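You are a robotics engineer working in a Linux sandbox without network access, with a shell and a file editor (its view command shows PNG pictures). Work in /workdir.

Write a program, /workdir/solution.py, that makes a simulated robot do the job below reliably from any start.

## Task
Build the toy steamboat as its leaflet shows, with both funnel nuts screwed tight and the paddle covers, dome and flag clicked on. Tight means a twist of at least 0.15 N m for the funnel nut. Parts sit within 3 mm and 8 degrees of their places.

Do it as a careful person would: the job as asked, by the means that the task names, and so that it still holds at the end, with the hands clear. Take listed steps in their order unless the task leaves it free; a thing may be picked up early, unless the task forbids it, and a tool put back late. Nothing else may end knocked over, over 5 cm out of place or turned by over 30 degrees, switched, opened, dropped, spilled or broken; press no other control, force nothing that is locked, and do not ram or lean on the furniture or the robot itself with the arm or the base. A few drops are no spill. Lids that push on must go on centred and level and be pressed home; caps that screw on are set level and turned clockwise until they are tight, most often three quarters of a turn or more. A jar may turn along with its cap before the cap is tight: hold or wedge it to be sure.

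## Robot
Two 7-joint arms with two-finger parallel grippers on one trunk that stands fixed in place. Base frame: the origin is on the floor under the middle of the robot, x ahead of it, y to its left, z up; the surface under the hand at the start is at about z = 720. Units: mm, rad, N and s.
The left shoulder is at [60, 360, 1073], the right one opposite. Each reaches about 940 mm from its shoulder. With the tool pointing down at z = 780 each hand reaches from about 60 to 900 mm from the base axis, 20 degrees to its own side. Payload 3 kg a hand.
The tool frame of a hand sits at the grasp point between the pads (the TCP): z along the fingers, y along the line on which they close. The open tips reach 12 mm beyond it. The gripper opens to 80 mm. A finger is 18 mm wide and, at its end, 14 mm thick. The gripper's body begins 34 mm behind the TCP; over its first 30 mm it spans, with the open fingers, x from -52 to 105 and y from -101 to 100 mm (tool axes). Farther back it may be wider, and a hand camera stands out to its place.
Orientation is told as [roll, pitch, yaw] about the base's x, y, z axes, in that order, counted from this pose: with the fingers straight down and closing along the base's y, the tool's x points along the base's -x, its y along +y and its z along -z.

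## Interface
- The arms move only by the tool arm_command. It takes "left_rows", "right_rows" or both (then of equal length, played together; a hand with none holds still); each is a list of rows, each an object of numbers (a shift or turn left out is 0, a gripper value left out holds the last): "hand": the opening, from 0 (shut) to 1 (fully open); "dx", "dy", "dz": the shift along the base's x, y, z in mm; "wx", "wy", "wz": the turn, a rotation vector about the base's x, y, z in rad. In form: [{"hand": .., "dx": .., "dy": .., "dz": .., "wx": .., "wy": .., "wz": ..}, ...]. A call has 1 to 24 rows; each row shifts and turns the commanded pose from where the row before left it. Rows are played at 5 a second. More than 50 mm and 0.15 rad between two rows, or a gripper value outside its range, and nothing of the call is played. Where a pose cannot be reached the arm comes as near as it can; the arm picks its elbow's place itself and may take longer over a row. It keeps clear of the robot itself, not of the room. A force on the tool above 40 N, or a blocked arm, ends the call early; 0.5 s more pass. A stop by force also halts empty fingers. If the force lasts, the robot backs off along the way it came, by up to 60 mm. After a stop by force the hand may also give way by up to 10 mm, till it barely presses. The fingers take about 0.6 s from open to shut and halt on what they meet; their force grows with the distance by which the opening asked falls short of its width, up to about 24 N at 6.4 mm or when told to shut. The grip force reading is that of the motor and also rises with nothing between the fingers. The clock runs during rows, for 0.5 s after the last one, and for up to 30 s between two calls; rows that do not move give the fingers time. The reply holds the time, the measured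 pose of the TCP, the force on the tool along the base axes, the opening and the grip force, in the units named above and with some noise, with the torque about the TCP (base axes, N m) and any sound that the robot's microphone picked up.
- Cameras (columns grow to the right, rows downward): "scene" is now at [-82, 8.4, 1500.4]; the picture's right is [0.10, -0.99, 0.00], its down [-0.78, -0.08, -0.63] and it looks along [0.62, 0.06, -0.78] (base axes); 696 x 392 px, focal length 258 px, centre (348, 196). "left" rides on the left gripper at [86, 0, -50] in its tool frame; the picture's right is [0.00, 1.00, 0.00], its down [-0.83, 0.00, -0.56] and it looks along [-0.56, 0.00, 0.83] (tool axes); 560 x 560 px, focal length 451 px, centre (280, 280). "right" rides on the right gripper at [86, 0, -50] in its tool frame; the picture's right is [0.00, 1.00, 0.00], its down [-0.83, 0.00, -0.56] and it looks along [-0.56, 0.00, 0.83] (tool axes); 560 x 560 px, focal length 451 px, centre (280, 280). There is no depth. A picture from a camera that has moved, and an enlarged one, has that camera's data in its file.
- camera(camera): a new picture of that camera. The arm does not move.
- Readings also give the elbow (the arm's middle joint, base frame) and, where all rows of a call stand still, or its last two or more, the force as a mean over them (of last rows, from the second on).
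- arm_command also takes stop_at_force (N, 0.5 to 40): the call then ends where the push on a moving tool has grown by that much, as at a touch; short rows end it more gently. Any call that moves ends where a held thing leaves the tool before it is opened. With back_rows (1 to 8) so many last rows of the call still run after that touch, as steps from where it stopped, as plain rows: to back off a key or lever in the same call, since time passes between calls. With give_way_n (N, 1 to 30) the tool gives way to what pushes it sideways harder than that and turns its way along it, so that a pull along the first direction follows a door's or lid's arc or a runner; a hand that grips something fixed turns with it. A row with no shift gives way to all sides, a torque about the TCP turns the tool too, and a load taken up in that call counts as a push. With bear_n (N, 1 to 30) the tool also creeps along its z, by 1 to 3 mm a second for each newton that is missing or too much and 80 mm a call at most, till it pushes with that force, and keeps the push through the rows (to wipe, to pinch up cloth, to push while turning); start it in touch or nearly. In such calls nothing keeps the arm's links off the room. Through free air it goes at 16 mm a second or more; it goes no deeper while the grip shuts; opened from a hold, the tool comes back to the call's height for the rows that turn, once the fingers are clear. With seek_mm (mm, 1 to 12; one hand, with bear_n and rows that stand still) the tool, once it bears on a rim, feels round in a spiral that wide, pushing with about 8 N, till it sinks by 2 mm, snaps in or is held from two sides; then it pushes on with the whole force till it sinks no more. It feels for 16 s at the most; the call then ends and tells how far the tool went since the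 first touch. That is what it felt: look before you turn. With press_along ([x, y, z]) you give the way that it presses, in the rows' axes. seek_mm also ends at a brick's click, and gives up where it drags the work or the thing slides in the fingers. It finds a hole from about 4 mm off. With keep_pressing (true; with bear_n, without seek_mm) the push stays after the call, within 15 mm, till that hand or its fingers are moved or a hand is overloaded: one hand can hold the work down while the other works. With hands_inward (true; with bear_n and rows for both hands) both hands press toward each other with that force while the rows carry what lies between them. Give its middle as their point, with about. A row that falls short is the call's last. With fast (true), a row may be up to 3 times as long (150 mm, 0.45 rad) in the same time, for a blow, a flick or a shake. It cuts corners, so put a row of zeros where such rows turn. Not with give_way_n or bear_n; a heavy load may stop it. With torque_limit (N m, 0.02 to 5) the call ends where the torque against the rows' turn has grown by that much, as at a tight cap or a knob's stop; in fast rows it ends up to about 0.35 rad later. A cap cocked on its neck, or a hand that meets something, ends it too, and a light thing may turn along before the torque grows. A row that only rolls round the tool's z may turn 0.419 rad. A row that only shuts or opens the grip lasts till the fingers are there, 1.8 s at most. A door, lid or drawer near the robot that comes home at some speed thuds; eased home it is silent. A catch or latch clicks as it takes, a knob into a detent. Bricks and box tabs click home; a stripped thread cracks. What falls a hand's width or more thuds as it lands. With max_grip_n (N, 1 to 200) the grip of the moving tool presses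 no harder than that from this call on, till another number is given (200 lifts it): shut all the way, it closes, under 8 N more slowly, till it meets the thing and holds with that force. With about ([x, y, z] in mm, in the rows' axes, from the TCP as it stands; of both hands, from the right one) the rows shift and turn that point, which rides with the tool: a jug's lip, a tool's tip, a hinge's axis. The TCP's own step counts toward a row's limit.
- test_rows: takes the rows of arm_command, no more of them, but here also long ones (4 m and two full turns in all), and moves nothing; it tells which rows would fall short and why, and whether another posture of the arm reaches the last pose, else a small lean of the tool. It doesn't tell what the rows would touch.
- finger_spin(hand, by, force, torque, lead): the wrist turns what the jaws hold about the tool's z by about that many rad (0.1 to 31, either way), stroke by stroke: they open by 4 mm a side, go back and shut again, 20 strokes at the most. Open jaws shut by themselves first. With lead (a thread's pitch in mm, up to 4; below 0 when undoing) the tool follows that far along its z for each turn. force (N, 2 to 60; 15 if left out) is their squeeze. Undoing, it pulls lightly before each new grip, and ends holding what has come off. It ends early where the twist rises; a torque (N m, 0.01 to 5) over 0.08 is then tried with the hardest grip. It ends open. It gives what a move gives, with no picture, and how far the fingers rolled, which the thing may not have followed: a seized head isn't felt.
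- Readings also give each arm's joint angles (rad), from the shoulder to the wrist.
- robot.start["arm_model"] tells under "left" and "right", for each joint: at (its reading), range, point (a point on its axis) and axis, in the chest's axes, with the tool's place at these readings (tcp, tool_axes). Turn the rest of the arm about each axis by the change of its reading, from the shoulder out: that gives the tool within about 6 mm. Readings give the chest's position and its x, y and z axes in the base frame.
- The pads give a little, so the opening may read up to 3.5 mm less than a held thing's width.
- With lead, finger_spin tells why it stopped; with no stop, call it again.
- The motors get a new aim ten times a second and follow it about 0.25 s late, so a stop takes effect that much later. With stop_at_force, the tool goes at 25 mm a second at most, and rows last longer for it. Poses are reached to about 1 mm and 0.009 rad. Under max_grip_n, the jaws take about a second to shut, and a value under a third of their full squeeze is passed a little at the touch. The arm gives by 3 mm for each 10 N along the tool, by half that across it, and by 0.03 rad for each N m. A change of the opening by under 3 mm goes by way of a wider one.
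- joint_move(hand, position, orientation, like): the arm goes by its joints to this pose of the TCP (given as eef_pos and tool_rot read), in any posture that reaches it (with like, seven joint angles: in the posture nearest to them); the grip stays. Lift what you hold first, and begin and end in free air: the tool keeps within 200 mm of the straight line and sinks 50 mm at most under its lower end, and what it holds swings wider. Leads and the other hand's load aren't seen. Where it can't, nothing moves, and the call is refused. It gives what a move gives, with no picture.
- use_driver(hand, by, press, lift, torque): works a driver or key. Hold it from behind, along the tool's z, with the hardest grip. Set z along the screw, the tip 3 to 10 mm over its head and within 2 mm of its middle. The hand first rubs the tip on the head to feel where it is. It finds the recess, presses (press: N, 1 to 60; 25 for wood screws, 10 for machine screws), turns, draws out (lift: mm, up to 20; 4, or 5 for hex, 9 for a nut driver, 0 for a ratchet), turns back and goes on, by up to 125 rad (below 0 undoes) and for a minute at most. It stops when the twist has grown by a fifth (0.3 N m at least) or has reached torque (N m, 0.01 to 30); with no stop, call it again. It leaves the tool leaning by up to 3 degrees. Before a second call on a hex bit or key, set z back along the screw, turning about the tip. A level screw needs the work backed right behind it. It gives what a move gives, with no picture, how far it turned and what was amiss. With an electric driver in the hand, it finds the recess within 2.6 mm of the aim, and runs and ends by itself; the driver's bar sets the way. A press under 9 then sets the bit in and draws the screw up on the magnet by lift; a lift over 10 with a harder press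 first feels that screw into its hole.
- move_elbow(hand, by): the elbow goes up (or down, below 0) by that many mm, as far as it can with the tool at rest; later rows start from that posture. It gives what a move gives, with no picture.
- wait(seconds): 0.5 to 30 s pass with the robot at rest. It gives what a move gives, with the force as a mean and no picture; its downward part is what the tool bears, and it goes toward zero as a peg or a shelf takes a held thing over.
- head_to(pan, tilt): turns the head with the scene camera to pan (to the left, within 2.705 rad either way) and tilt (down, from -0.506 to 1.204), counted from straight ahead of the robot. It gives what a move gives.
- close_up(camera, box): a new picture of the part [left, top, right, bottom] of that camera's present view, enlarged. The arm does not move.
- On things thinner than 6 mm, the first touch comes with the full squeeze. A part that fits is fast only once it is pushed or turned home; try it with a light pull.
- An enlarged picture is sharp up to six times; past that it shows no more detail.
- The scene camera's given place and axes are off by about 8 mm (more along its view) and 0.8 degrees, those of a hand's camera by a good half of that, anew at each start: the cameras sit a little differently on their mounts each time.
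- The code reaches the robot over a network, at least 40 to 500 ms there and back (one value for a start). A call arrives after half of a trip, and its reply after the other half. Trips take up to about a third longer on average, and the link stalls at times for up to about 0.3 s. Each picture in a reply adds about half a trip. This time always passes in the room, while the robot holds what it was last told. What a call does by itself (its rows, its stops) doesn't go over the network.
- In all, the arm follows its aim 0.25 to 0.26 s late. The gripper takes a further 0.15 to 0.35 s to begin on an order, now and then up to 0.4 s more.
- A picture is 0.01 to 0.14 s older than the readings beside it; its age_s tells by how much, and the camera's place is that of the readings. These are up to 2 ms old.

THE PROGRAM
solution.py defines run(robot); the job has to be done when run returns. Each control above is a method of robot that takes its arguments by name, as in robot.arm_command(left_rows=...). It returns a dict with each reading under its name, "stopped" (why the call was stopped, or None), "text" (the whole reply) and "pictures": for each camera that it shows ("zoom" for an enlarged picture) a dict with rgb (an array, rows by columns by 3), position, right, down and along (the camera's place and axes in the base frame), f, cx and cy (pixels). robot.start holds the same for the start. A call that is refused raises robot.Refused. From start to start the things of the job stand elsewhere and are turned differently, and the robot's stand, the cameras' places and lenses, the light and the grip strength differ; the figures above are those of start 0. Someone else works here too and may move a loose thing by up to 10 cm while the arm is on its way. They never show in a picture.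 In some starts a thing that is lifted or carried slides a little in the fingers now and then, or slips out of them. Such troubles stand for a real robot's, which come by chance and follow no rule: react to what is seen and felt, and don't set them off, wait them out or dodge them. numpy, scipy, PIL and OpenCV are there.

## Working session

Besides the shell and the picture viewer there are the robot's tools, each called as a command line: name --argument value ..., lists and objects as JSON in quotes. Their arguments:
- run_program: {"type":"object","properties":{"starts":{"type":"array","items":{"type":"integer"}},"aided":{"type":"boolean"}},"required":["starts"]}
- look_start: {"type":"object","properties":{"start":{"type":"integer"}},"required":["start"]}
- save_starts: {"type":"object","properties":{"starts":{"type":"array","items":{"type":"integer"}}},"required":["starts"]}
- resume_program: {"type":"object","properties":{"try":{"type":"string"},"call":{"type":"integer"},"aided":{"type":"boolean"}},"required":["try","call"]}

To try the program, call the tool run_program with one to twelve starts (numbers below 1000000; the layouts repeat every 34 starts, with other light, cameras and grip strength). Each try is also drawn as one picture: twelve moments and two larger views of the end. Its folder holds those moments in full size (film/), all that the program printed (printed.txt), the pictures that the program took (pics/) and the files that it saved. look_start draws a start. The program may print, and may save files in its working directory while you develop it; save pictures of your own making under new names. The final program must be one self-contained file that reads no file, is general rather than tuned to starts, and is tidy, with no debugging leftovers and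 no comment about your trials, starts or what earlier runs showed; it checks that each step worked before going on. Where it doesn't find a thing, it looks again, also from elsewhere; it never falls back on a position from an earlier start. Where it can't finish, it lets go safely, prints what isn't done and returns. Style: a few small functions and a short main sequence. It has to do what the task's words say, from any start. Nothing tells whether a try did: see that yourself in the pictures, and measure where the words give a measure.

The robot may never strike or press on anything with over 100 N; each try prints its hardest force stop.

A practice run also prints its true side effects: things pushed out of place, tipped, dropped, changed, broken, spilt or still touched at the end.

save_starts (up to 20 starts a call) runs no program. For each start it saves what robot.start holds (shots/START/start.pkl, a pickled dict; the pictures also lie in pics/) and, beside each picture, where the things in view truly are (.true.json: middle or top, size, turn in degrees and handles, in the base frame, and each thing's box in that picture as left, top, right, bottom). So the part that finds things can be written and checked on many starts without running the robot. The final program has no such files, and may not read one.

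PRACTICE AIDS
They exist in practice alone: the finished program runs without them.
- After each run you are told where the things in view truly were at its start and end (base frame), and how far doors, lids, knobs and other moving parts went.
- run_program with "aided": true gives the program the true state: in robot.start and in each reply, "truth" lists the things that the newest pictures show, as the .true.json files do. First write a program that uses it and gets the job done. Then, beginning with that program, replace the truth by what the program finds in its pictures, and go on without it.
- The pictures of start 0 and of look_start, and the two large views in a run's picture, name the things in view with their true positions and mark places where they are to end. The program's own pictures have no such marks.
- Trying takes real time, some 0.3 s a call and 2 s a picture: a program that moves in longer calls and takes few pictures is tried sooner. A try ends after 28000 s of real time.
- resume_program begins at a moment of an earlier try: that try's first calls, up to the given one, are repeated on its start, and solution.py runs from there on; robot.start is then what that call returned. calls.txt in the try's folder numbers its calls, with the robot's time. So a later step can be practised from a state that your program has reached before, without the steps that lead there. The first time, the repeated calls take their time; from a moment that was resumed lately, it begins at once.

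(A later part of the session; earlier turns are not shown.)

```bash
cd /workdir && ls -la . src dev runs && cat build.sh && cat src/a_geom.py src/b_kit.py
```

```text
.:
total 5056
drwxr-xr-x  8 agent agent    4096 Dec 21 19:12 .
drwxr-xr-x 22 root  root     4096 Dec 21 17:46 ..
-rwxr-xr-x  1 agent agent     441 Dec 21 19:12 build.sh
drwxr-xr-x  2 agent agent    4096 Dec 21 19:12 dev
-rw-r--r--  1 agent agent 1122500 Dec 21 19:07 m.png
-rw-r--r--  1 agent agent 3937772 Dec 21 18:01 m2.png
-rw-r--r--  1 agent agent     611 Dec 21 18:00 mont.py
drwxr-xr-x  2 agent agent    4096 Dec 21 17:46 pics
drwxr-xr-x 23 agent agent    4096 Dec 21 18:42 runs
drwxr-xr-x 22 agent agent    4096 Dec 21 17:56 shots
-rw-r--r--  1 agent agent   58896 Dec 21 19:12 solution.py
drwxr-xr-x  2 agent agent    4096 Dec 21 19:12 src
drwxr-xr-x  3 agent agent    4096 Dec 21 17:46 start0
-rw-r--r--  1 agent agent     659 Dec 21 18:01 tab.py

dev:
total 104
drwxr-xr-x 2 agent agent 4096 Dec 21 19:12 .
drwxr-xr-x 8 agent agent 4096 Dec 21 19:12 ..
-rw-r--r-- 1 agent agent 2492 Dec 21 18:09 ba.py
-rw-r--r-- 1 agent agent 7919 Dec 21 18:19 eng.py
-rw-r--r-- 1 agent agent  626 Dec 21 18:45 fix.py
-rw-r--r-- 1 agent agent 1170 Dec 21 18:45 fix2.py
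-rw-r--r-- 1 agent agent 6158 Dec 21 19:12 hook.py
-rw-r--r-- 1 agent agent 1737 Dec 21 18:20 hull0.pkl
-rw-r--r-- 1 agent agent 2384 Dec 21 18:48 lib.py
-rw-r--r-- 1 agent agent  712 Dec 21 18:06 lm.py
-rw-r--r-- 1 agent agent 2694 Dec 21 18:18 meas.py
-rw-r--r-- 1 agent agent  880 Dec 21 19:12 p1.py
-rw-r--r-- 1 agent agent  824 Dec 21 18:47 s1.py
-rw-r--r-- 1 agent agent 2242 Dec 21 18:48 s2.py
-rw-r--r-- 1 agent agent 1140 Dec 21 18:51 s3.py
-rw-r--r-- 1 agent agent  726 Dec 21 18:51 s4.py
-rw-r--r-- 1 agent agent 1875 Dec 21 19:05 s5.py
-rw-r--r-- 1 agent agent  776 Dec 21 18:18 t1.py
-rw-r--r-- 1 agent agent  951 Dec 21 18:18 t2.py
-rw-r--r-- 1 agent agent 3262 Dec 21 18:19 t3.py
-rw-r--r-- 1 agent agent 1523 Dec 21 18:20 t4.py
-rw-r--r-- 1 agent agent 3826 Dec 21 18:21 t5.py
-rw-r--r-- 1 agent agent 2608 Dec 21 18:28 t6.py
-rw-r--r-- 1 agent agent 2089 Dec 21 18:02 xbase.py

runs:
total 92
drwxr-xr-x 23 agent agent 4096 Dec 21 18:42 .
drwxr-xr-x  8 agent agent 4096 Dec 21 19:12 ..
drwxr-xr-x  3 agent agent 4096 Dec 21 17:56 002_start1
drwxr-xr-x  4 agent agent 4096 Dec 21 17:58 003_start0
drwxr-xr-x  4 agent agent 4096 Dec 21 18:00 004_start0
drwxr-xr-x  4 agent agent 4096 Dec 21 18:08 005_start0
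drwxr-xr-x  4 agent agent 4096 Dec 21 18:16 006_start0
drwxr-xr-x  4 agent agent 4096 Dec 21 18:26 007_start0
drwxr-xr-x  4 agent agent 4096 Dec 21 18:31 008_start10
drwxr-xr-x  4 agent agent 4096 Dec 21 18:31 008_start14
drwxr-xr-x  4 agent agent 4096 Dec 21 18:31 008_start19
drwxr-xr-x  4 agent agent 4096 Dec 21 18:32 008_start6
drwxr-xr-x  4 agent agent 4096 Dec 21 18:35 009_start0
drwxr-xr-x  4 agent agent 4096 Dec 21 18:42 010_start34
drwxr-xr-x  4 agent agent 4096 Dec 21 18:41 010_start35
drwxr-xr-x  4 agent agent 4096 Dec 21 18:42 010_start36
drwxr-xr-x  4 agent agent 4096 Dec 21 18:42 010_start37
drwxr-xr-x  4 agent agent 4096 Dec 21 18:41 010_start38
drwxr-xr-x  4 agent agent 4096 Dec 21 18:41 010_start39
drwxr-xr-x  4 agent agent 4096 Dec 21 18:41 010_start41
drwxr-xr-x  4 agent agent 4096 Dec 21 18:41 010_start42
drwxr-xr-x  4 agent agent 4096 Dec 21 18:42 010_start43
drwxr-xr-x  4 agent agent 4096 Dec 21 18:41 010_start45

src:
total 68
drwxr-xr-x 2 agent agent  4096 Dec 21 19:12 .
drwxr-xr-x 8 agent agent  4096 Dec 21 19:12 ..
-rw-r--r-- 1 agent agent  7094 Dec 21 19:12 a_geom.py
-rw-r--r-- 1 agent agent  8378 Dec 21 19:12 b_kit.py
-rw-r--r-- 1 agent agent 16214 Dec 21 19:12 c_see.py
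-rw-r--r-- 1 agent agent  5000 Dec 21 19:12 d_arm.py
-rw-r--r-- 1 agent agent  4028 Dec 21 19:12 e_plan.py
-rw-r--r-- 1 agent agent 11996 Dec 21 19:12 f_job.py
#!/bin/bash
# build.sh final | build.sh dev [to] | build.sh resume RUN_DIR SEAT [to]
cd /workdir; cat src/*.py > solution.py
[ "$1" = final ] && exit
if [ "$1" = resume ]; then
  printf '\n_STATE="%s"\n_FROM,_TO=%s,%s\n' "$(base64 -w0 runs/$2/state$(printf %02d $3).pkl)" $3 ${4:-99} >> solution.py; grep "^== seat $3 " runs/$2/log.txt
else printf '\n_STATE=None\n_FROM,_TO=0,%s\n' ${2:-99} >> solution.py; fi
cat dev/hook.py >> solution.py
"""Builds the toy steamboat.

Every part has a small mesh model that is fitted to the edges and colours of the pictures. All places are told in
the hull's frame (x to the bow, z up, origin on the deck in the ballast ring), to which each camera is calibrated.
The hand's frame has its origin at the TCP, z toward the wrist, y along the jaws and the camera on its -x side.
"""
from copy import copy
from dataclasses import dataclass
from functools import cache, cached_property
from itertools import product

import cv2
import numpy as np
from numpy.linalg import inv, norm
from scipy.spatial import cKDTree
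from scipy.spatial.transform import Rotation

# ---------------------------------------------------------------- poses and meshes

UP = np.array([0.0, 0.0, 1.0])


def pose(p=(0, 0, 0), R=np.eye(3)):
    T = np.eye(4)
    T[:3, :3], T[:3, 3] = R, p
    return T


def shift(x=0, y=0, z=0):
    return pose((x, y, z))


def turn(axis, degrees):
    return pose(R=Rotation.from_euler(axis, degrees, degrees=True).as_matrix())


def nudge(step):
    """The pose of a shift and a rotation vector."""
    return pose(step[:3], Rotation.from_rotvec(step[3:]).as_matrix())


def step_of(T):
    return np.r_[T[:3, 3], Rotation.from_matrix(T[:3, :3]).as_rotvec()]


def apply(T, points):
    return np.asarray(points, float) @ T[:3, :3].T + T[:3, 3]


def unit(v):
    return v / (norm(v, axis=-1, keepdims=True) + 1e-12)


def angle(a, b):
    return np.degrees(np.arccos(np.clip(a @ b, -1, 1)))


def loft(rings, paints):
    """Triangles, and their paints, between successive closed rings of points."""
    paints = [paints] * len(rings) if isinstance(paints, str) else paints
    faces, colours = [], []
    for a, b, paint in zip(rings, rings[1:], paints):
        a2, b2 = np.roll(a, -1, 0), np.roll(b, -1, 0)
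        faces += [np.stack([a, a2, b2], 1), np.stack([a, b2, b], 1)]
        colours += [paint] * 2 * len(a)
    return np.concatenate(faces), np.array(colours)


def lathe(profile, paints, x=0, y=0, sides=24):
    a = np.arange(sides) * 2 * np.pi / sides
    k = 2 / (1 + np.cos(np.pi / sides))
    return loft([np.c_[x + k * r * np.cos(a), y + k * r * np.sin(a), np.full(sides, z)] for r, z in profile], paints)


def post(x, y, r, z0, z1, paint, chamfer=1.0):
    return lathe([(r, z0), (r, z1 - chamfer), (r - chamfer, z1), (0, z1)], paint, x, y, 16)


def ring(x, y, outer, inner, z0, z1, paint):
    return lathe([(inner, z0), (outer, z0), (outer, z1), (inner, z1), (inner, z0)], paint, x, y)


def prism(outline, z0, z1, paints):
    outline = np.array(outline, float)
    middle = outline * 0 + outline.mean(0)
    levels = (middle, z0), (outline, z0), (outline, z1), (middle, z1)
    return loft([np.c_[corners, np.full(len(corners), z)] for corners, z in levels], paints)


def box(x0, x1, y0, y1, z0, z1, paints):
    return prism([(x0, y0), (x1, y0), (x1, y1), (x0, y1)], z0, z1, paints)


def rounded(x, y, r):
    """The outline of a rectangle with round corners."""
    corners = enumerate([(x - r, y - r), (r - x, y - r), (r - x, r - y), (x - r, r - y)])
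    return [(u + r * np.cos(a), v + r * np.sin(a)) for k, (u, v) in corners for a in (k + np.arange(4) / 3) * np.pi / 2]


def ball(centre, radii, paint, sides=18):
    a = np.linspace(0, np.pi, sides // 2 + 1)
    faces, paints = lathe(list(zip(np.sin(a), -np.cos(a))), paint, sides=sides)
    return faces * radii + centre, paints


def moved(piece, T):
    return apply(T, piece[0]), piece[1]


class Shape:
    """A painted triangle mesh."""

    def __init__(self, *pieces):
        faces, paints, edges = [], [], []
        for triangles, colours in pieces:
            solid = norm(np.cross(triangles[:, 1] - triangles[:, 0], triangles[:, 2] - triangles[:, 0]), axis=1) > 1e-6
            owner = {}
            for i, corners in enumerate(np.round(triangles[solid], 4) + 0.0, len(faces)):
                for k in range(3):
                    a, b = tuple(corners[k]), tuple(corners[k - 2])
                    if (b, a) in owner:
                        edges.append((a, b, i, owner[b, a]))
                    owner[a, b] = i
            faces += list(triangles[solid])
            paints += list(colours[solid])
        self.faces, self.paints = np.array(faces), np.array(paints)
        spans = np.cross(self.faces[:, 1] - self.faces[:, 0], self.faces[:, 2] - self.faces[:, 0])
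        self.normals, self.areas = unit(spans), norm(spans, axis=1) / 2
        self.ends, self.sides = np.array([e[:2] for e in edges]), np.array([e[2:] for e in edges])
        i, j = self.sides.T
        self.sharp = ((self.normals[i] * self.normals[j]).sum(1) < 0.75) | (self.paints[i] != self.paints[j])
        self.corners = np.unique(self.faces.reshape(-1, 3).round(3), axis=0)
        self.middle = (self.corners.min(0) + self.corners.max(0)) / 2
        self.radius = norm(self.corners - self.middle, axis=1).max()

    def spots(self, count):
        """Points spread evenly over the surface, and the faces that they lie on."""
        n = np.arange(count) + 0.5
        face = np.searchsorted(np.cumsum(self.areas), n / count * self.areas.sum())
        u, v = np.sqrt(n * 0.7548777 % 1)[:, None], (n * 0.5698403 % 1)[:, None]
        a, b, c = self.faces[face].transpose(1, 0, 2)
        return a + u * (b - a) + u * v * (c - b), face

    @cached_property
    def probes(self):
        return self.spots(160)

    @cached_property
    def cloud(self):
        """Points on the faces and along the sharp edges, some 4 mm apart."""
        edges = [np.linspace(a, b, int(norm(b - a) / 4) + 2)[1:] for a, b in self.ends[self.sharp]]
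        return np.concatenate([self.spots(int(self.areas.sum() / 25))[0], *edges])

    def facing(self, eye):
        return ((eye - self.faces[:, 0]) * self.normals).sum(1) > 0

    def hides(self, eye, points):
        """Which of the points the shape hides from the eye."""
        front = self.facing(eye)
        faces, rays = (self.faces[front] - eye).astype(np.float32), (points - eye).astype(np.float32)
        walls = np.cross(np.roll(faces, -1, 1), faces)
        i, j = np.nonzero((rays @ walls[:, 0].T >= 0) & (rays @ walls[:, 1].T >= 0) & (rays @ walls[:, 2].T >= 0))
        normals = self.normals[front][j]
        share = (faces[j, 0] * normals).sum(1) / (rays[i] * normals).sum(1)
        hidden = np.zeros(len(points), bool)
        hidden[i[(1 - share) * norm(rays[i], axis=1) > 0.8]] = True
        return hidden

    def outline(self, eye, count):
        """Points on the edges that the eye sees, and the directions of these edges."""
        a, b = self.facing(eye)[self.sides].T
        ends = self.ends[(a != b) | (self.sharp & a)]
        way = ends[:, 1] - ends[:, 0]
        length = norm(np.cross(way, unit(ends[:, 0] - eye)), axis=1) + 1e-9
        along = (np.arange(count) + 0.5) / count * length.sum()
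        k = np.searchsorted(np.cumsum(length), along)
        points = ends[k, 1] - way[k] * ((np.cumsum(length)[k] - along) / length[k])[:, None]
        seen = ~self.hides(eye, points)
        return points[seen], unit(way[k][seen])


# ---------------------------------------------------------------- the kit

ON_EDGE = turn("x", 90)
TABLE, BOARD = -44.0, -35.0
BOARD_SPAN = (-254, 325.5, -249, 92)
WHEEL_STANDS = [(-210, -128), (-210, -208)]
# Level surfaces that a part can rest on above the table: x0, x1, y0, y1, z.
FLOORS = [(*BOARD_SPAN, BOARD), (-104, 150, -50, 50, 0), (150, 185, -22, 22, 0), (-8, 80, -239, -195, -27)]
FLOORS += [(x - 28, x + 28, y - 9, y + 9, -29) for x, y in WHEEL_STANDS]


def hull_shape():
    half = [(-106.7, 22), (-98.6, 40), (-79.7, 50), (95.5, 50), (135, 43), (170.5, 26.8), (195, 4.9)]
    pieces = [prism([(x, -y) for x, y in half] + half[::-1], -1.5, 0, "deck"),
              ring(0, 0, 18, 14.4, 0, 5.5, "red"), ring(132, 0, 15, 11.4, 0, 5.5, "red"),
              ring(173, 0, 10, 6.6, 0, 13.6, "red"), post(-82, 0, 6.4, 0, 36, "white"), post(83, 0, 7.2, 0, 20, "white")]
    for side in (1, -1):
        walls = [(42, 50.1, 81.8, -28), (42, 50.1, 81.8, 0), (28.2, 56.7, 75.9, 0), (28.2, 56.7, 75.9, -28)]
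        rings = [np.array([(-x, a, z), (x, a, z), (x, b, z), (-x, b, z)]) * [side, side, 1] for x, a, b, z in walls]
        pieces += [loft(rings, "red"), post(29 * side, 0, 3.9, 0, 82, "white")]
        pieces += [post(x, 66 * side, 2.5, 0, 8, "red", 0.7) for x in (-36, 36)]
    return pieces


def board_shape():
    x0, x1, y0, y1 = BOARD_SPAN
    middle, x, y = np.array([x0 + x1, y0 + y1]) / 2, (x1 - x0) / 2, (y1 - y0) / 2
    pieces = [prism(rounded(x, y, 12) + middle, TABLE, BOARD, "wood"),
              prism(rounded(x - 5.5, y - 5.5, 7) + middle, BOARD - 0.5, BOARD + 0.02, "grey"),
              ring(286, 52, 10, 6.6, BOARD, -23, "wood"), post(294, -11, 3.8, BOARD, -28, "wood")]
    for (x, y), side in product(WHEEL_STANDS, (1, -1)):
        pieces.append(box(x - 28, x + 28, *sorted((y + 9.4 * side, y + 15.5 * side)), BOARD, 0.5, "wood"))
    return pieces


def wheel_shape():
    discs = [lathe([(0, z), (24, z), (24, z + 1.6), (0, z + 1.6)], "green", sides=32) for z in (-8, 6.4)]
    return Shape(*discs, lathe([(0, -14), (2.5, -14), (2.5, 14), (0, 14)], "steel", sides=10))


def cover_shape():
    def arch(radius, height, half_width, paint):
        start = np.arcsin(1 - height / radius)
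        a = np.linspace(start, np.pi - start, 13)
        outline = np.c_[radius * np.cos(a), radius * (np.sin(a) - 1) + height]
        return moved(prism(outline, -half_width, half_width, paint), ON_EDGE)
    return Shape(arch(30.2, 23.6, 15.5, "white"), *[ring(x, 0, 6.7, 2.9, 0, 5.5, "white") for x in (-36, 36)])


def slab_shape(x, y, corner, height, paint):
    """A slab with a hole for each stud."""
    holes = [lathe([(0, -0.02), (4.7, -0.02), (4.7, height + 0.02), (0, height + 0.02)], "black", u, 0, 16)
             for u in (-29, 29)]
    return Shape(prism(rounded(x, y, corner), 0, height, paint), *holes)


def buoy_shape(paint):
    a = np.linspace(0, 2 * np.pi, 13) + np.pi / 12
    r, z = (np.sign(u) * abs(u) ** 0.48 for u in (np.sin(a), -np.cos(a)))
    return Shape(lathe(list(zip(12.43 + 5.17 * r, 5.5 + 5.5 * z)), paint))


def pinches(width, *heights, azimuths=(0,)):
    """Places for the middle of the pads' ends, the better ones first: y is the line of the jaws, z the way up."""
    return [(shift(z=z) @ turn("z", a), width) for z in heights for a in azimuths]


@dataclass(eq=False)
class Kind:
    """A sort of thing. It looks the same at `spins` turns about its z (0: at all), and upside down if it flips.

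    Homes are the poses in which the board has holders for it.
    """
    name: str
    paint: str
    shape: Shape
    pinches: tuple = ()
    spins: int = 0
    flips: bool = False
    homes: tuple = ()


HULL = Kind("hull", "deck", Shape(*hull_shape()), spins=1)
FIXTURES = Shape(*hull_shape(), *board_shape())
LEAFLET = Kind("leaflet", "paper", Shape(moved(box(-212, 212, 0, 2, 0, 300, "paper"), turn("x", -30))), spins=1)
CABIN = Kind("cabin", "white", slab_shape(50, 26, 2, 27.5, "white"), pinches(52, 22, 14), spins=2)
ROOF = Kind("roof", "blue", slab_shape(53.75, 27.85, 5.7, 7.8, "blue"), pinches(55.7, 5.2), spins=2, flips=True,
            homes=[shift(36, -217, -27)])
HOUSE = Kind("wheelhouse", "white", Shape(lathe(
    [(0, 20), (7.8, 20), (7.8, 0), (19, 0), (19, 26), (19, 35.5), (19, 42), (6, 42), (6, 47), (5, 48), (0, 48)],
    ["white"] * 4 + ["teal"] + ["white"] * 5)), pinches(38, 30, 35, 22))
COVER = Kind("paddle cover", "white", cover_shape(), pinches(31, 9, 14), spins=2)
WHEEL = Kind("paddle wheel", "green", wheel_shape(), [(shift(y=12.5) @ inv(ON_EDGE), 16)], flips=True,
             homes=[shift(x, y, -5) @ ON_EDGE for x, y in WHEEL_STANDS])
DOME = Kind("dome", "blue", Shape(lathe(
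    [(0, 7), (6.3, 7), (6.3, 0), (21, 0), (21, 10), (20.5, 10), (19.5, 12.5), (16.6, 14.7), (12, 16.5), (6.3, 17.6), (0, 18)],
    "blue", sides=32)), pinches(42, 5.8))
FUNNEL = Kind("funnel", "yellow", Shape(lathe(
    [(4.55, 0), (11.9, 0), (11.9, 12.5), (11.9, 20), (11.9, 33.3), (6, 33.3), (4.55, 31.8), (4.55, 0)],
    ["yellow", "yellow", "red"] + ["yellow"] * 4)), pinches(23.8, 20, 25, 14), flips=True)
DUCK = Kind("duck", "yellow", Shape(
    lathe([(0, 0), (10.8, 0), (10.8, 10), (0, 10)], "yellow"), ball((-1, 0, 18), (15, 12.6, 11), "yellow"),
    ball((5, 0, 33), (8.8, 8.8, 8.8), "yellow"), ball((14.3, 0, 32), (5.2, 4.7, 1.9), "orange", 10)),
    pinches(25.2, 14, 18), spins=1)
NUT = Kind("funnel nut", "black", Shape(ring(0, 0, 14.8, 4.3, 0, 14, "black")), pinches(29.6, 6.5), flips=True)
BUOYS = [Kind(paint + " lifebuoy", paint, buoy_shape(paint), pinches(35.2, 5.5), flips=True)
         for paint in ("orange", "white", "purple")]
FLAG = Kind("flag", "red", Shape(
    lathe([(0, 12), (4.1, 12), (4.1, 0), (7.9, 0), (7.9, 20), (4.7, 23), (0, 23)], "red", sides=16),
    moved(prism([(-31.7, 12.3), (-6, 3.2), (-6, 21)], -0.75, 0.75, "red"), ON_EDGE)),
    pinches(15.8, 8, 14, azimuths=(0, 20, -20)), spins=1)
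MAST = Kind("mast", "brown", Shape(lathe(
    [(0, 0), (5.85, 0), (5.85, 66), (3.8, 66), (3.8, 77), (2.8, 78), (0, 78)], "brown", sides=16)),
    pinches(11.7, 48, 56, 60), homes=[shift(286, 52, BOARD)])
BALLAST = Kind("ballast", "steel", Shape(lathe([(0, 0), (13.5, 0), (13.5, 21.1), (12.6, 22), (0, 22)], "steel")),
               pinches(27, 20.5, 12), flips=True)
# The plainest things come first, so that they are not taken for later ones.
SEARCH_ORDER = [CABIN, ROOF, HOUSE, COVER, WHEEL, DOME, FUNNEL, DUCK, NUT, MAST, *BUOYS, FLAG, BALLAST]


@dataclass(eq=False)
class Seat:
    """Where a part belongs. It meets its mate `lead` mm higher, and may be let go up to `slide` mm higher."""
    kind: Kind
    T: np.ndarray
    lead: float
    slide: float = 0
    fastening: str = ""


# In the leaflet's order.
SEATS = [Seat(BALLAST, shift(), 5.5, slide=12),
         *[Seat(WHEEL, shift(0, y, -5.8) @ ON_EDGE, 30) for y in (66, -66)],
         *[Seat(COVER, shift(0, y), 19, fastening="click") for y in (66, -66)],
         Seat(CABIN, shift(), 82, slide=20),
         Seat(ROOF, shift(z=27.5), 54.5, slide=10),
         *[Seat(FUNNEL, shift(x, 0, 35.3), 46.7, slide=10) for x in (-29, 29)],
         *[Seat(NUT, shift(x, 0, 68.6), 13.4, fastening="screw") for x in (-29, 29)],
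         Seat(HOUSE, shift(83), 20, slide=8),
         Seat(DUCK, shift(132), 5.5),
         Seat(MAST, shift(173), 13.6),
         Seat(DOME, shift(83, 0, 42), 6, fastening="click"),
         Seat(FLAG, shift(173, 0, 66), 12, fastening="click"),
         *[Seat(buoy, shift(-82, 0, 11 * k), 36 - 11 * k, slide=28 - 11 * k) for k, buoy in enumerate(BUOYS)]]

# Hue and its spread in degrees, then the ranges of saturation and of brightness.
PAINTS = dict(yellow=(42, 7, 0.62, 1, 0.25, 2), orange=(22, 6, 0.62, 1, 0.3, 2), brown=(23, 6, 0.52, 0.8, 0.12, 0.52),
              red=(2, 13, 0.48, 1, 0.12, 2), green=(135, 30, 0.3, 1, 0.05, 2), blue=(220, 10, 0.3, 1, 0.15, 2),
              teal=(200, 12, 0.2, 1, 0.15, 2), purple=(282, 22, 0.28, 1, 0.1, 2), black=(0, 180, 0, 0.45, 0, 0.39),
              white=(0, 180, 0, 0.17, 0.72, 2), paper=(0, 180, 0, 0.2, 0.6, 2), steel=(0, 180, 0, 0.2, 0.25, 2),
              deck=(38, 9, 0.22, 0.42, 0.72, 2))


def floor_under(points):
    z = np.full(len(points), TABLE)
    for x0, x1, y0, y1, level in FLOORS:
        z[(points[:, 0] > x0) & (points[:, 0] < x1) & (points[:, 1] > y0) & (points[:, 1] < y1)] = level
    return z
```

```bash
cd /workdir && cat src/c_see.py
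```

```text
# ---------------------------------------------------------------- seeing

SURE, LIKELY = 0.52, 0.25  # scores of a sighting


class Camera:
    """One camera, with the corrections that make its pictures agree with the hull."""

    def __init__(self, robot, name, frame):
        self.robot, self.name = robot, name
        self.frame, self.mount, self.lens, self.tint = frame, np.eye(4), 1.0, np.ones(3)

    def look(self):
        return View(self, self.robot.camera(camera=self.name)["pictures"][self.name])

    def close_up(self, view, points):
        """An enlarged picture of the part of the view that holds these points."""
        pixels = np.clip(view.pixel(points), 0, view.size)
        corners = [float(u) for u in (*pixels.min(0), *pixels.max(0))]
        return View(self, self.robot.close_up(camera=self.name, box=corners)["pictures"]["zoom"])

    def calibrate(self, views, shape, reaches):
        """Fits the hull's place, the camera's mount and its lens; returns the share of edges that agree."""
        sigma = np.r_[[50] * 3, [0.2] * 3, [6] * 3, [0.012] * 3, 0.004]
        for reach in reaches:
            rows = []
            for view in views:
                points, pixels, across = view.outline(shape, np.eye(4), 700)
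                own, push, seen = view.jacobian(np.eye(4), points, across)
                J = np.c_[own, -push, -np.cross(seen, push), ((pixels - view.centre) * across).sum(1)]
                rows.append(view.evidence(J, points, pixels, across, reach))
            step, support = align(rows, reach, np.r_[np.zeros(6), step_of(self.mount), self.lens - 1], sigma)
            self.frame, self.mount = self.frame @ nudge(step[:6]), self.mount @ nudge(step[6:12])
            self.lens *= 1 + step[12]
        return support

    def balance(self, views):
        """Sets the white balance and the gain by the grey board."""
        grid = np.array(list(product(range(-230, 310, 15), range(-230, 80, 15), [BOARD])))
        grid = grid[floor_under(grid) == BOARD]
        colour = np.median(np.concatenate([sample(v.rgb, v.pixel(grid[v.sees(grid)])) for v in views]), 0)
        self.tint = 135 / colour


def sample(image, pixels):
    """The image's values at these pixels, and zero outside of it."""
    values = cv2.remap(image, pixels.reshape(-1, pixels.shape[-2], 2).astype(np.float32), None, cv2.INTER_LINEAR)
    return values.reshape(pixels.shape[:-1] + image.shape[2:])


class View:
    """A picture; blockers are the shapes, with their poses, that may hide things in it."""

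    def __init__(self, camera, picture):
        axes = np.array([picture["right"], picture["down"], picture["along"]]).T
        self.camera, self.told = camera, pose(picture["position"], Rotation.from_matrix(axes).as_matrix())
        self.told_f, self.centre = picture["f"], np.array([picture["cx"], picture["cy"]]) - 0.5
        self.rgb, self.size = picture["rgb"], np.array(picture["rgb"].shape[1::-1])
        self.blockers, self.maps = [], {}

    @property
    def T(self):
        return inv(self.camera.frame) @ self.told @ self.camera.mount

    @property
    def f(self):
        return self.told_f * self.camera.lens

    def eye(self, T=np.eye(4)):
        return (inv(T) @ self.T)[:3, 3]

    def pixel(self, points):
        q = apply(inv(self.T), points)
        return q[..., :2] / np.maximum(q[..., 2:], 1) * self.f + self.centre

    def ground(self, pixels, z):
        """Where the rays of these pixels meet the level z."""
        rays = np.insert((np.asarray(pixels) - self.centre) / self.f, 2, 1, axis=-1) @ self.T[:3, :3].T
        return self.eye() + rays * (z - self.eye()[2]) / np.minimum(rays[..., 2:], -1e-3)

    def scale(self, points):
        """Pixels to the mm."""
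        return self.f / np.maximum(apply(inv(self.T), points)[..., 2], 10)

    def margin(self, point):
        pixel = self.pixel(point)
        return np.minimum(pixel, self.size - pixel).min()

    def sees(self, points):
        pixels = self.pixel(points)
        seen = ((pixels > 2) & (pixels < self.size - 3)).all(1)
        for shape, T in self.blockers:
            rays, middle = unit(points - self.eye()), apply(T, shape.middle) - self.eye()
            near = seen & (norm(np.cross(rays, middle), axis=1) < shape.radius)
            if near.any():
                seen[near] = ~shape.hides(self.eye(T), apply(inv(T), points[near]))
        return seen

    def outline(self, shape, T, count):
        """The shape's edge points that this view shows, their pixels and the directions across them."""
        points, ways = shape.outline(self.eye(T), count)
        seen = self.sees(apply(T, points))
        points, ways = points[seen], ways[seen]
        pixels = self.pixel(apply(T, points))
        return points, pixels, unit(self.pixel(apply(T, points + 0.1 * ways)) - pixels)[:, ::-1] * [1, -1]

    def jacobian(self, T, points, across):
        """Pixel shifts across the edges for small moves of a thing in its own frame, and along the camera's axes."""
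        M = inv(self.T) @ T
        seen = apply(M, points)
        push = np.c_[across, -(across * seen[:, :2]).sum(1) / seen[:, 2]] * self.f / seen[:, 2:]
        own = push @ M[:3, :3]
        return np.c_[own, np.cross(points, own)], push, seen

    @cached_property
    def slopes(self):
        image = cv2.GaussianBlur(np.sqrt(self.rgb.astype(np.float32) * 255), (0, 0), 1.2)
        return [cv2.Sobel(image, -1, 1 - k, k, scale=0.15) for k in (0, 1)]

    @cached_property
    def colours(self):
        image = cv2.GaussianBlur(self.rgb, (0, 0), 0.8) * (self.camera.tint / 255).astype(np.float32)
        return cv2.split(cv2.cvtColor(image, cv2.COLOR_RGB2HSV))

    def likeness(self, paint):
        """How like the paint each pixel is, from 0 to 1."""
        if paint not in self.maps:
            (h, s, v), (hue, spread, s0, s1, v0, v1) = self.colours, PAINTS[paint]
            misses = [(abs((h - hue + 180) % 360 - 180) - spread) / 4, (s0 - s) / 0.08, (s - s1) / 0.08,
                      (v0 - v) / 0.08, (v - v1) / 0.08]
            self.maps[paint] = np.clip(1 - np.max(misses, 0), 0, 1)
        return self.maps[paint]

    def unexplained(self):
        """A mask of the pixels that show no blocker, but for the floors among them."""
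        mask = np.ones(self.size[::-1], np.uint8)
        for shape, T in self.blockers:
            faces = apply(T, shape.faces)
            pixels = np.round(self.pixel(faces)).astype(np.int32)
            for i in np.argsort(faces[:, :, 2].min(1)):
                cv2.fillConvexPoly(mask, pixels[i], int(shape.paints[i] in ("grey", "deck")))
        return cv2.erode(mask, np.ones((7, 7)))

    def contrast(self, pixels, across):
        """How strong the picture's edges are across these directions, and how clean (0 to 1)."""
        gx, gy = (sample(slope, pixels) for slope in self.slopes)
        nx, ny = across[..., :1].astype(np.float32), across[..., 1:].astype(np.float32)
        power = norm(gx * nx + gy * ny, axis=-1)
        clean = np.maximum(power - 1.5 * norm(gx * ny - gy * nx, axis=-1), 0) ** 2
        return power, clean / (clean + 4)

    def evidence(self, J, points, pixels, across, reach):
        """For each edge point, in mm: its row of J, the offsets of the best picture edges, their strengths, a pixel."""
        size = 1 / self.scale(points)[:, None]
        if not len(points):
            return J, np.zeros((0, 4)), np.zeros((0, 4)), size
        steps = np.arange(-(span := int(max(2.5 * reach / np.median(size), 2)) + 2), span + 1)
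        power, clean = self.contrast(pixels[:, None] + steps[:, None] * across[:, None], across[:, None])
        a, b, c = power[:, :-2], power[:, 1:-1], power[:, 2:]
        strength = clean[:, 1:-1] * ((b > a) & (b >= c))
        offset = steps[1:-1] + np.clip((c - a) / (2 * (2 * b - a - c) + 1e-6), -1, 1)
        best = np.argsort(-strength, 1)[:, :4]
        return J * size, np.take_along_axis(offset, best, 1) * size, np.take_along_axis(strength, best, 1), size


def align(rows, reach, drift, sigma):
    """The step that lays edge points on the picture edges near them, and the share of them that then agree.

    The parameters are held to where they began (drift is how far they have come) by their standard deviations.
    """
    J, offset, strength, size = (np.concatenate(column) for column in zip(*rows))
    step = np.zeros(len(drift))
    if len(J) < 10:
        return step, 0.0
    hold = (np.median(size) / sigma) ** 2 * len(J) / 50
    for width in np.geomspace(reach, reach / 2.5, 6):
        gap = offset - (J @ step)[:, None]
        near = strength * np.exp(-0.5 * (gap / np.maximum(width, 0.7 * size)) ** 2)
        total = near.sum(1) + 1e-9
        weight, gap = total / (total + 0.25), (near * gap).sum(1) / total
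        step += np.linalg.solve((J.T * weight) @ J + np.diag(hold), J.T @ (weight * gap) - hold * (drift + step))
    return step, weight.mean()


def fit(view, shape, T, reaches=(3, 2, 1.2, 0.7, 0.4), sigma=(3, 3, 3, 0.15, 0.15, 0.15)):
    """Moves a shape from pose T on to the picture's edges; returns its pose and the share of edges that agree."""
    start, centre = T, pose(shape.middle)
    for reach in reaches:
        points, pixels, across = view.outline(shape, T, 200)
        J = view.jacobian(T @ centre, points - shape.middle, across)[0]
        rows = [view.evidence(J, apply(T, points), pixels, across, reach)]
        step, support = align(rows, reach, step_of(inv(start @ centre) @ T @ centre), np.array(sigma))
        T = T @ centre @ nudge(step) @ inv(centre)
    return T, support


def score(view, kind, T, shifts=np.zeros((1, 2))):
    """How well the picture shows the thing at pose T, for each of some shifts in pixels."""
    shape, eye = kind.shape, view.eye(T)
    points, faces = shape.probes
    normals, paints = shape.normals[faces], shape.paints[faces]
    # White and steel walls take the colour of their surroundings.
    telling = ~np.isin(paints, ("white", "steel")) | (normals @ T[2, :3] > 0.6)
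    seen = telling & ((unit(eye - points) * normals).sum(1) > 0.2)
    seen[seen] = ~shape.hides(eye, points[seen])
    whole = seen.sum()
    seen[seen] = view.sees(apply(T, points[seen]))
    _, rim, across = view.outline(shape, T, 70)
    if len(rim) < 10 or seen.sum() < max(3, 0.3 * whole):
        return np.zeros(len(shifts))
    inside = view.pixel(apply(T, points)) + shifts[:, None]
    colour = sum(sample(view.likeness(paint), inside[:, seen & (paints == paint)]).sum(1)
                 for paint in set(paints[seen])) / seen.sum()
    corners, ways = view.pixel(apply(T, shape.corners)), np.c_[np.cos(np.arange(19) / 3), np.sin(np.arange(19) / 3)]
    halo = corners[(corners @ ways.T).argmax(0)] + ways * 3 * view.scale(T[:3, 3])
    edges = view.contrast(rim + shifts[:, None], across)[1].mean(1)
    spill = 1 - edges if kind.paint == "steel" else sample(view.likeness(kind.paint), halo + shifts[:, None]).mean(1)
    return colour * (1 - spill) * (0.3 + edges) / 1.3 * (seen.sum() / whole) ** 0.25


def seeds(view, kind):
    """Unexplained patches of the kind's paint and size, as (strength, view, pixel)."""
    patch = view.likeness(kind.paint) * view.unexplained()
    if kind.paint == "steel":
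        odd = cv2.absdiff(view.rgb, cv2.medianBlur(view.rgb, 75)) * view.camera.tint
        patch = patch * np.clip(odd.max(2) / 20 - 0.6, 0, 1)
    size = 0.17 * np.sqrt(kind.shape.areas.sum()) * view.scale(view.ground(view.size / 2, BOARD))
    k = min(1, 3 / size)
    small = cv2.resize(patch, None, fx=k, fy=k, interpolation=cv2.INTER_AREA)
    blob = cv2.GaussianBlur(small, (0, 0), size * k) - cv2.GaussianBlur(small, (0, 0), 2 * size * k)
    rows, columns = np.nonzero((blob == cv2.dilate(blob, np.ones((7, 7)))) & (blob > 0.02))
    pixels = (np.c_[columns, rows] + 0.5) / k - 0.5
    on_table = (abs(view.ground(pixels, BOARD)[:, :2] - [30, 20]) < [540, 315]).all(1)
    margin = np.minimum(np.minimum(pixels, view.size - pixels).min(1) / (4 * size), 1)
    return [(s, view, p) for s, p in zip((blob[rows, columns] * margin)[on_table], pixels[on_table])]


def attitudes(kind):
    """The ways that a loose part may lie: first the level ones, then leaning, on its side and upside down."""
    spins = range(0, 360 // kind.spins, 30) if kind.spins else [0]
    rolls = range(0, 360 // kind.spins, 45) if kind.spins else [0]
    others = [turn("zxz", (roll, 25, way)) for roll in rolls for way in range(0, 360, 90)]
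    others += [turn("zxz", (roll, 90, way)) for roll in rolls for way in range(0, 360 >> kind.flips, 30)]
    others += [turn("xz", (180, spin)) for spin in spins if not kind.flips]
    return [turn("z", spin) for spin in spins], others


def rest(view, shape, attitude, pixel):
    """The pose of a shape that stands on the floor with its middle at the pixel."""
    R = attitude[:3, :3]
    corners = (shape.corners - shape.middle) @ R.T
    foot = corners[corners[:, 2] < corners[:, 2].min() + 3].mean(0)
    for level in sorted({TABLE, *(floor[4] for floor in FLOORS)}, reverse=True):
        middle = view.ground(pixel, level - corners[:, 2].min())
        if floor_under((middle + foot)[None])[0] >= level:
            return pose(middle - R @ shape.middle, R)


def recognise(view, kind, poses, loose=(1, 1, 1, 1, 1, 1)):
    """Slides the poses over the picture and fits the best of them; returns the best score and pose."""
    shape, found, bare = kind.shape, [], copy(view)
    bare.blockers = []
    for T in poses:
        middle = apply(T, shape.middle)
        shifts = np.array(list(product(np.linspace(-0.6, 0.6, 11), repeat=2))) * shape.radius * view.scale(middle)
        scores = score(bare, kind, T, shifts)
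        place = view.ground(view.pixel(middle) + shifts[scores.argmax()], middle[2])
        found.append((scores.max(), pose(place - middle) @ T))
    found.sort(key=lambda f: -f[0])
    reaches, fitted = np.geomspace(shape.radius / 7, 0.6, 5), [(0, poses[0])]
    for first, T in found[:4]:
        if first > max(0.1, 0.7 * found[0][0]):
            T, support = fit(view, shape, T, reaches, np.repeat([min(shape.radius / 4, 30), 0.25], 3) * loose)
            fitted.append((score(view, kind, T)[0] * np.sqrt(support), T))
    return max(fitted, key=lambda f: f[0])


def identify(view, kind, pixel):
    """The score and the pose of the part that best explains the picture round a pixel."""
    shape, far = kind.shape, view.scale(view.ground(pixel, BOARD)) < 2
    level, others = ([rest(view, shape, A, pixel) for A in group] for group in attitudes(kind))
    best, T = recognise(view, kind, level, (1, 1, 1, 0.05, 0.05, 1) if far else (1,) * 6)
    if best < SURE + 0.15:
        other, U = recognise(view, kind, others)
        if other * (0.75 if U[2, 2] < -0.5 else 0.93) > best:
            best, T = other, U
    # From afar, the floor tells the distance better than the size does.
    return best, rest(view, shape, T, view.pixel(apply(T, shape.middle))) if far else T


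def search(views, kind, count):
    """The likeliest places of so many parts of this kind in the views, as (score, pose)."""
    shape, tried, found = kind.shape, [], []
    for home in kind.homes:
        view = max(views, key=lambda v: v.margin(apply(home, shape.middle)))
        T, _ = fit(view, shape, home, (3, 2, 1.2), (1, 1, 0.5, 0.03, 0.03, 0.03))
        found.append((score(view, kind, T)[0] * 1.3, T))
    patches = sorted((seed for view in views for seed in seeds(view, kind)), key=lambda seed: -seed[0])
    for strength, view, pixel in patches:
        place = view.ground(pixel, BOARD + 10)
        sure = [apply(T, shape.middle) for s, T in found if s > SURE]
        if len(sure) >= count or len(tried) == 8 or strength < patches[0][0] / 8:
            break
        if all(norm(place - p) > 12 for p in tried) and all(norm(place - p) > shape.radius for p in sure):
            tried.append(place)
            found.append(identify(view, kind, pixel))
    apart = []
    for s, T in sorted(found, key=lambda f: -f[0]):
        if s > LIKELY and all(norm(apply(T, shape.middle) - apply(U, shape.middle)) > 0.7 * shape.radius for _, U in apart):
            apart.append((s, T))
    return apart[:count]
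```

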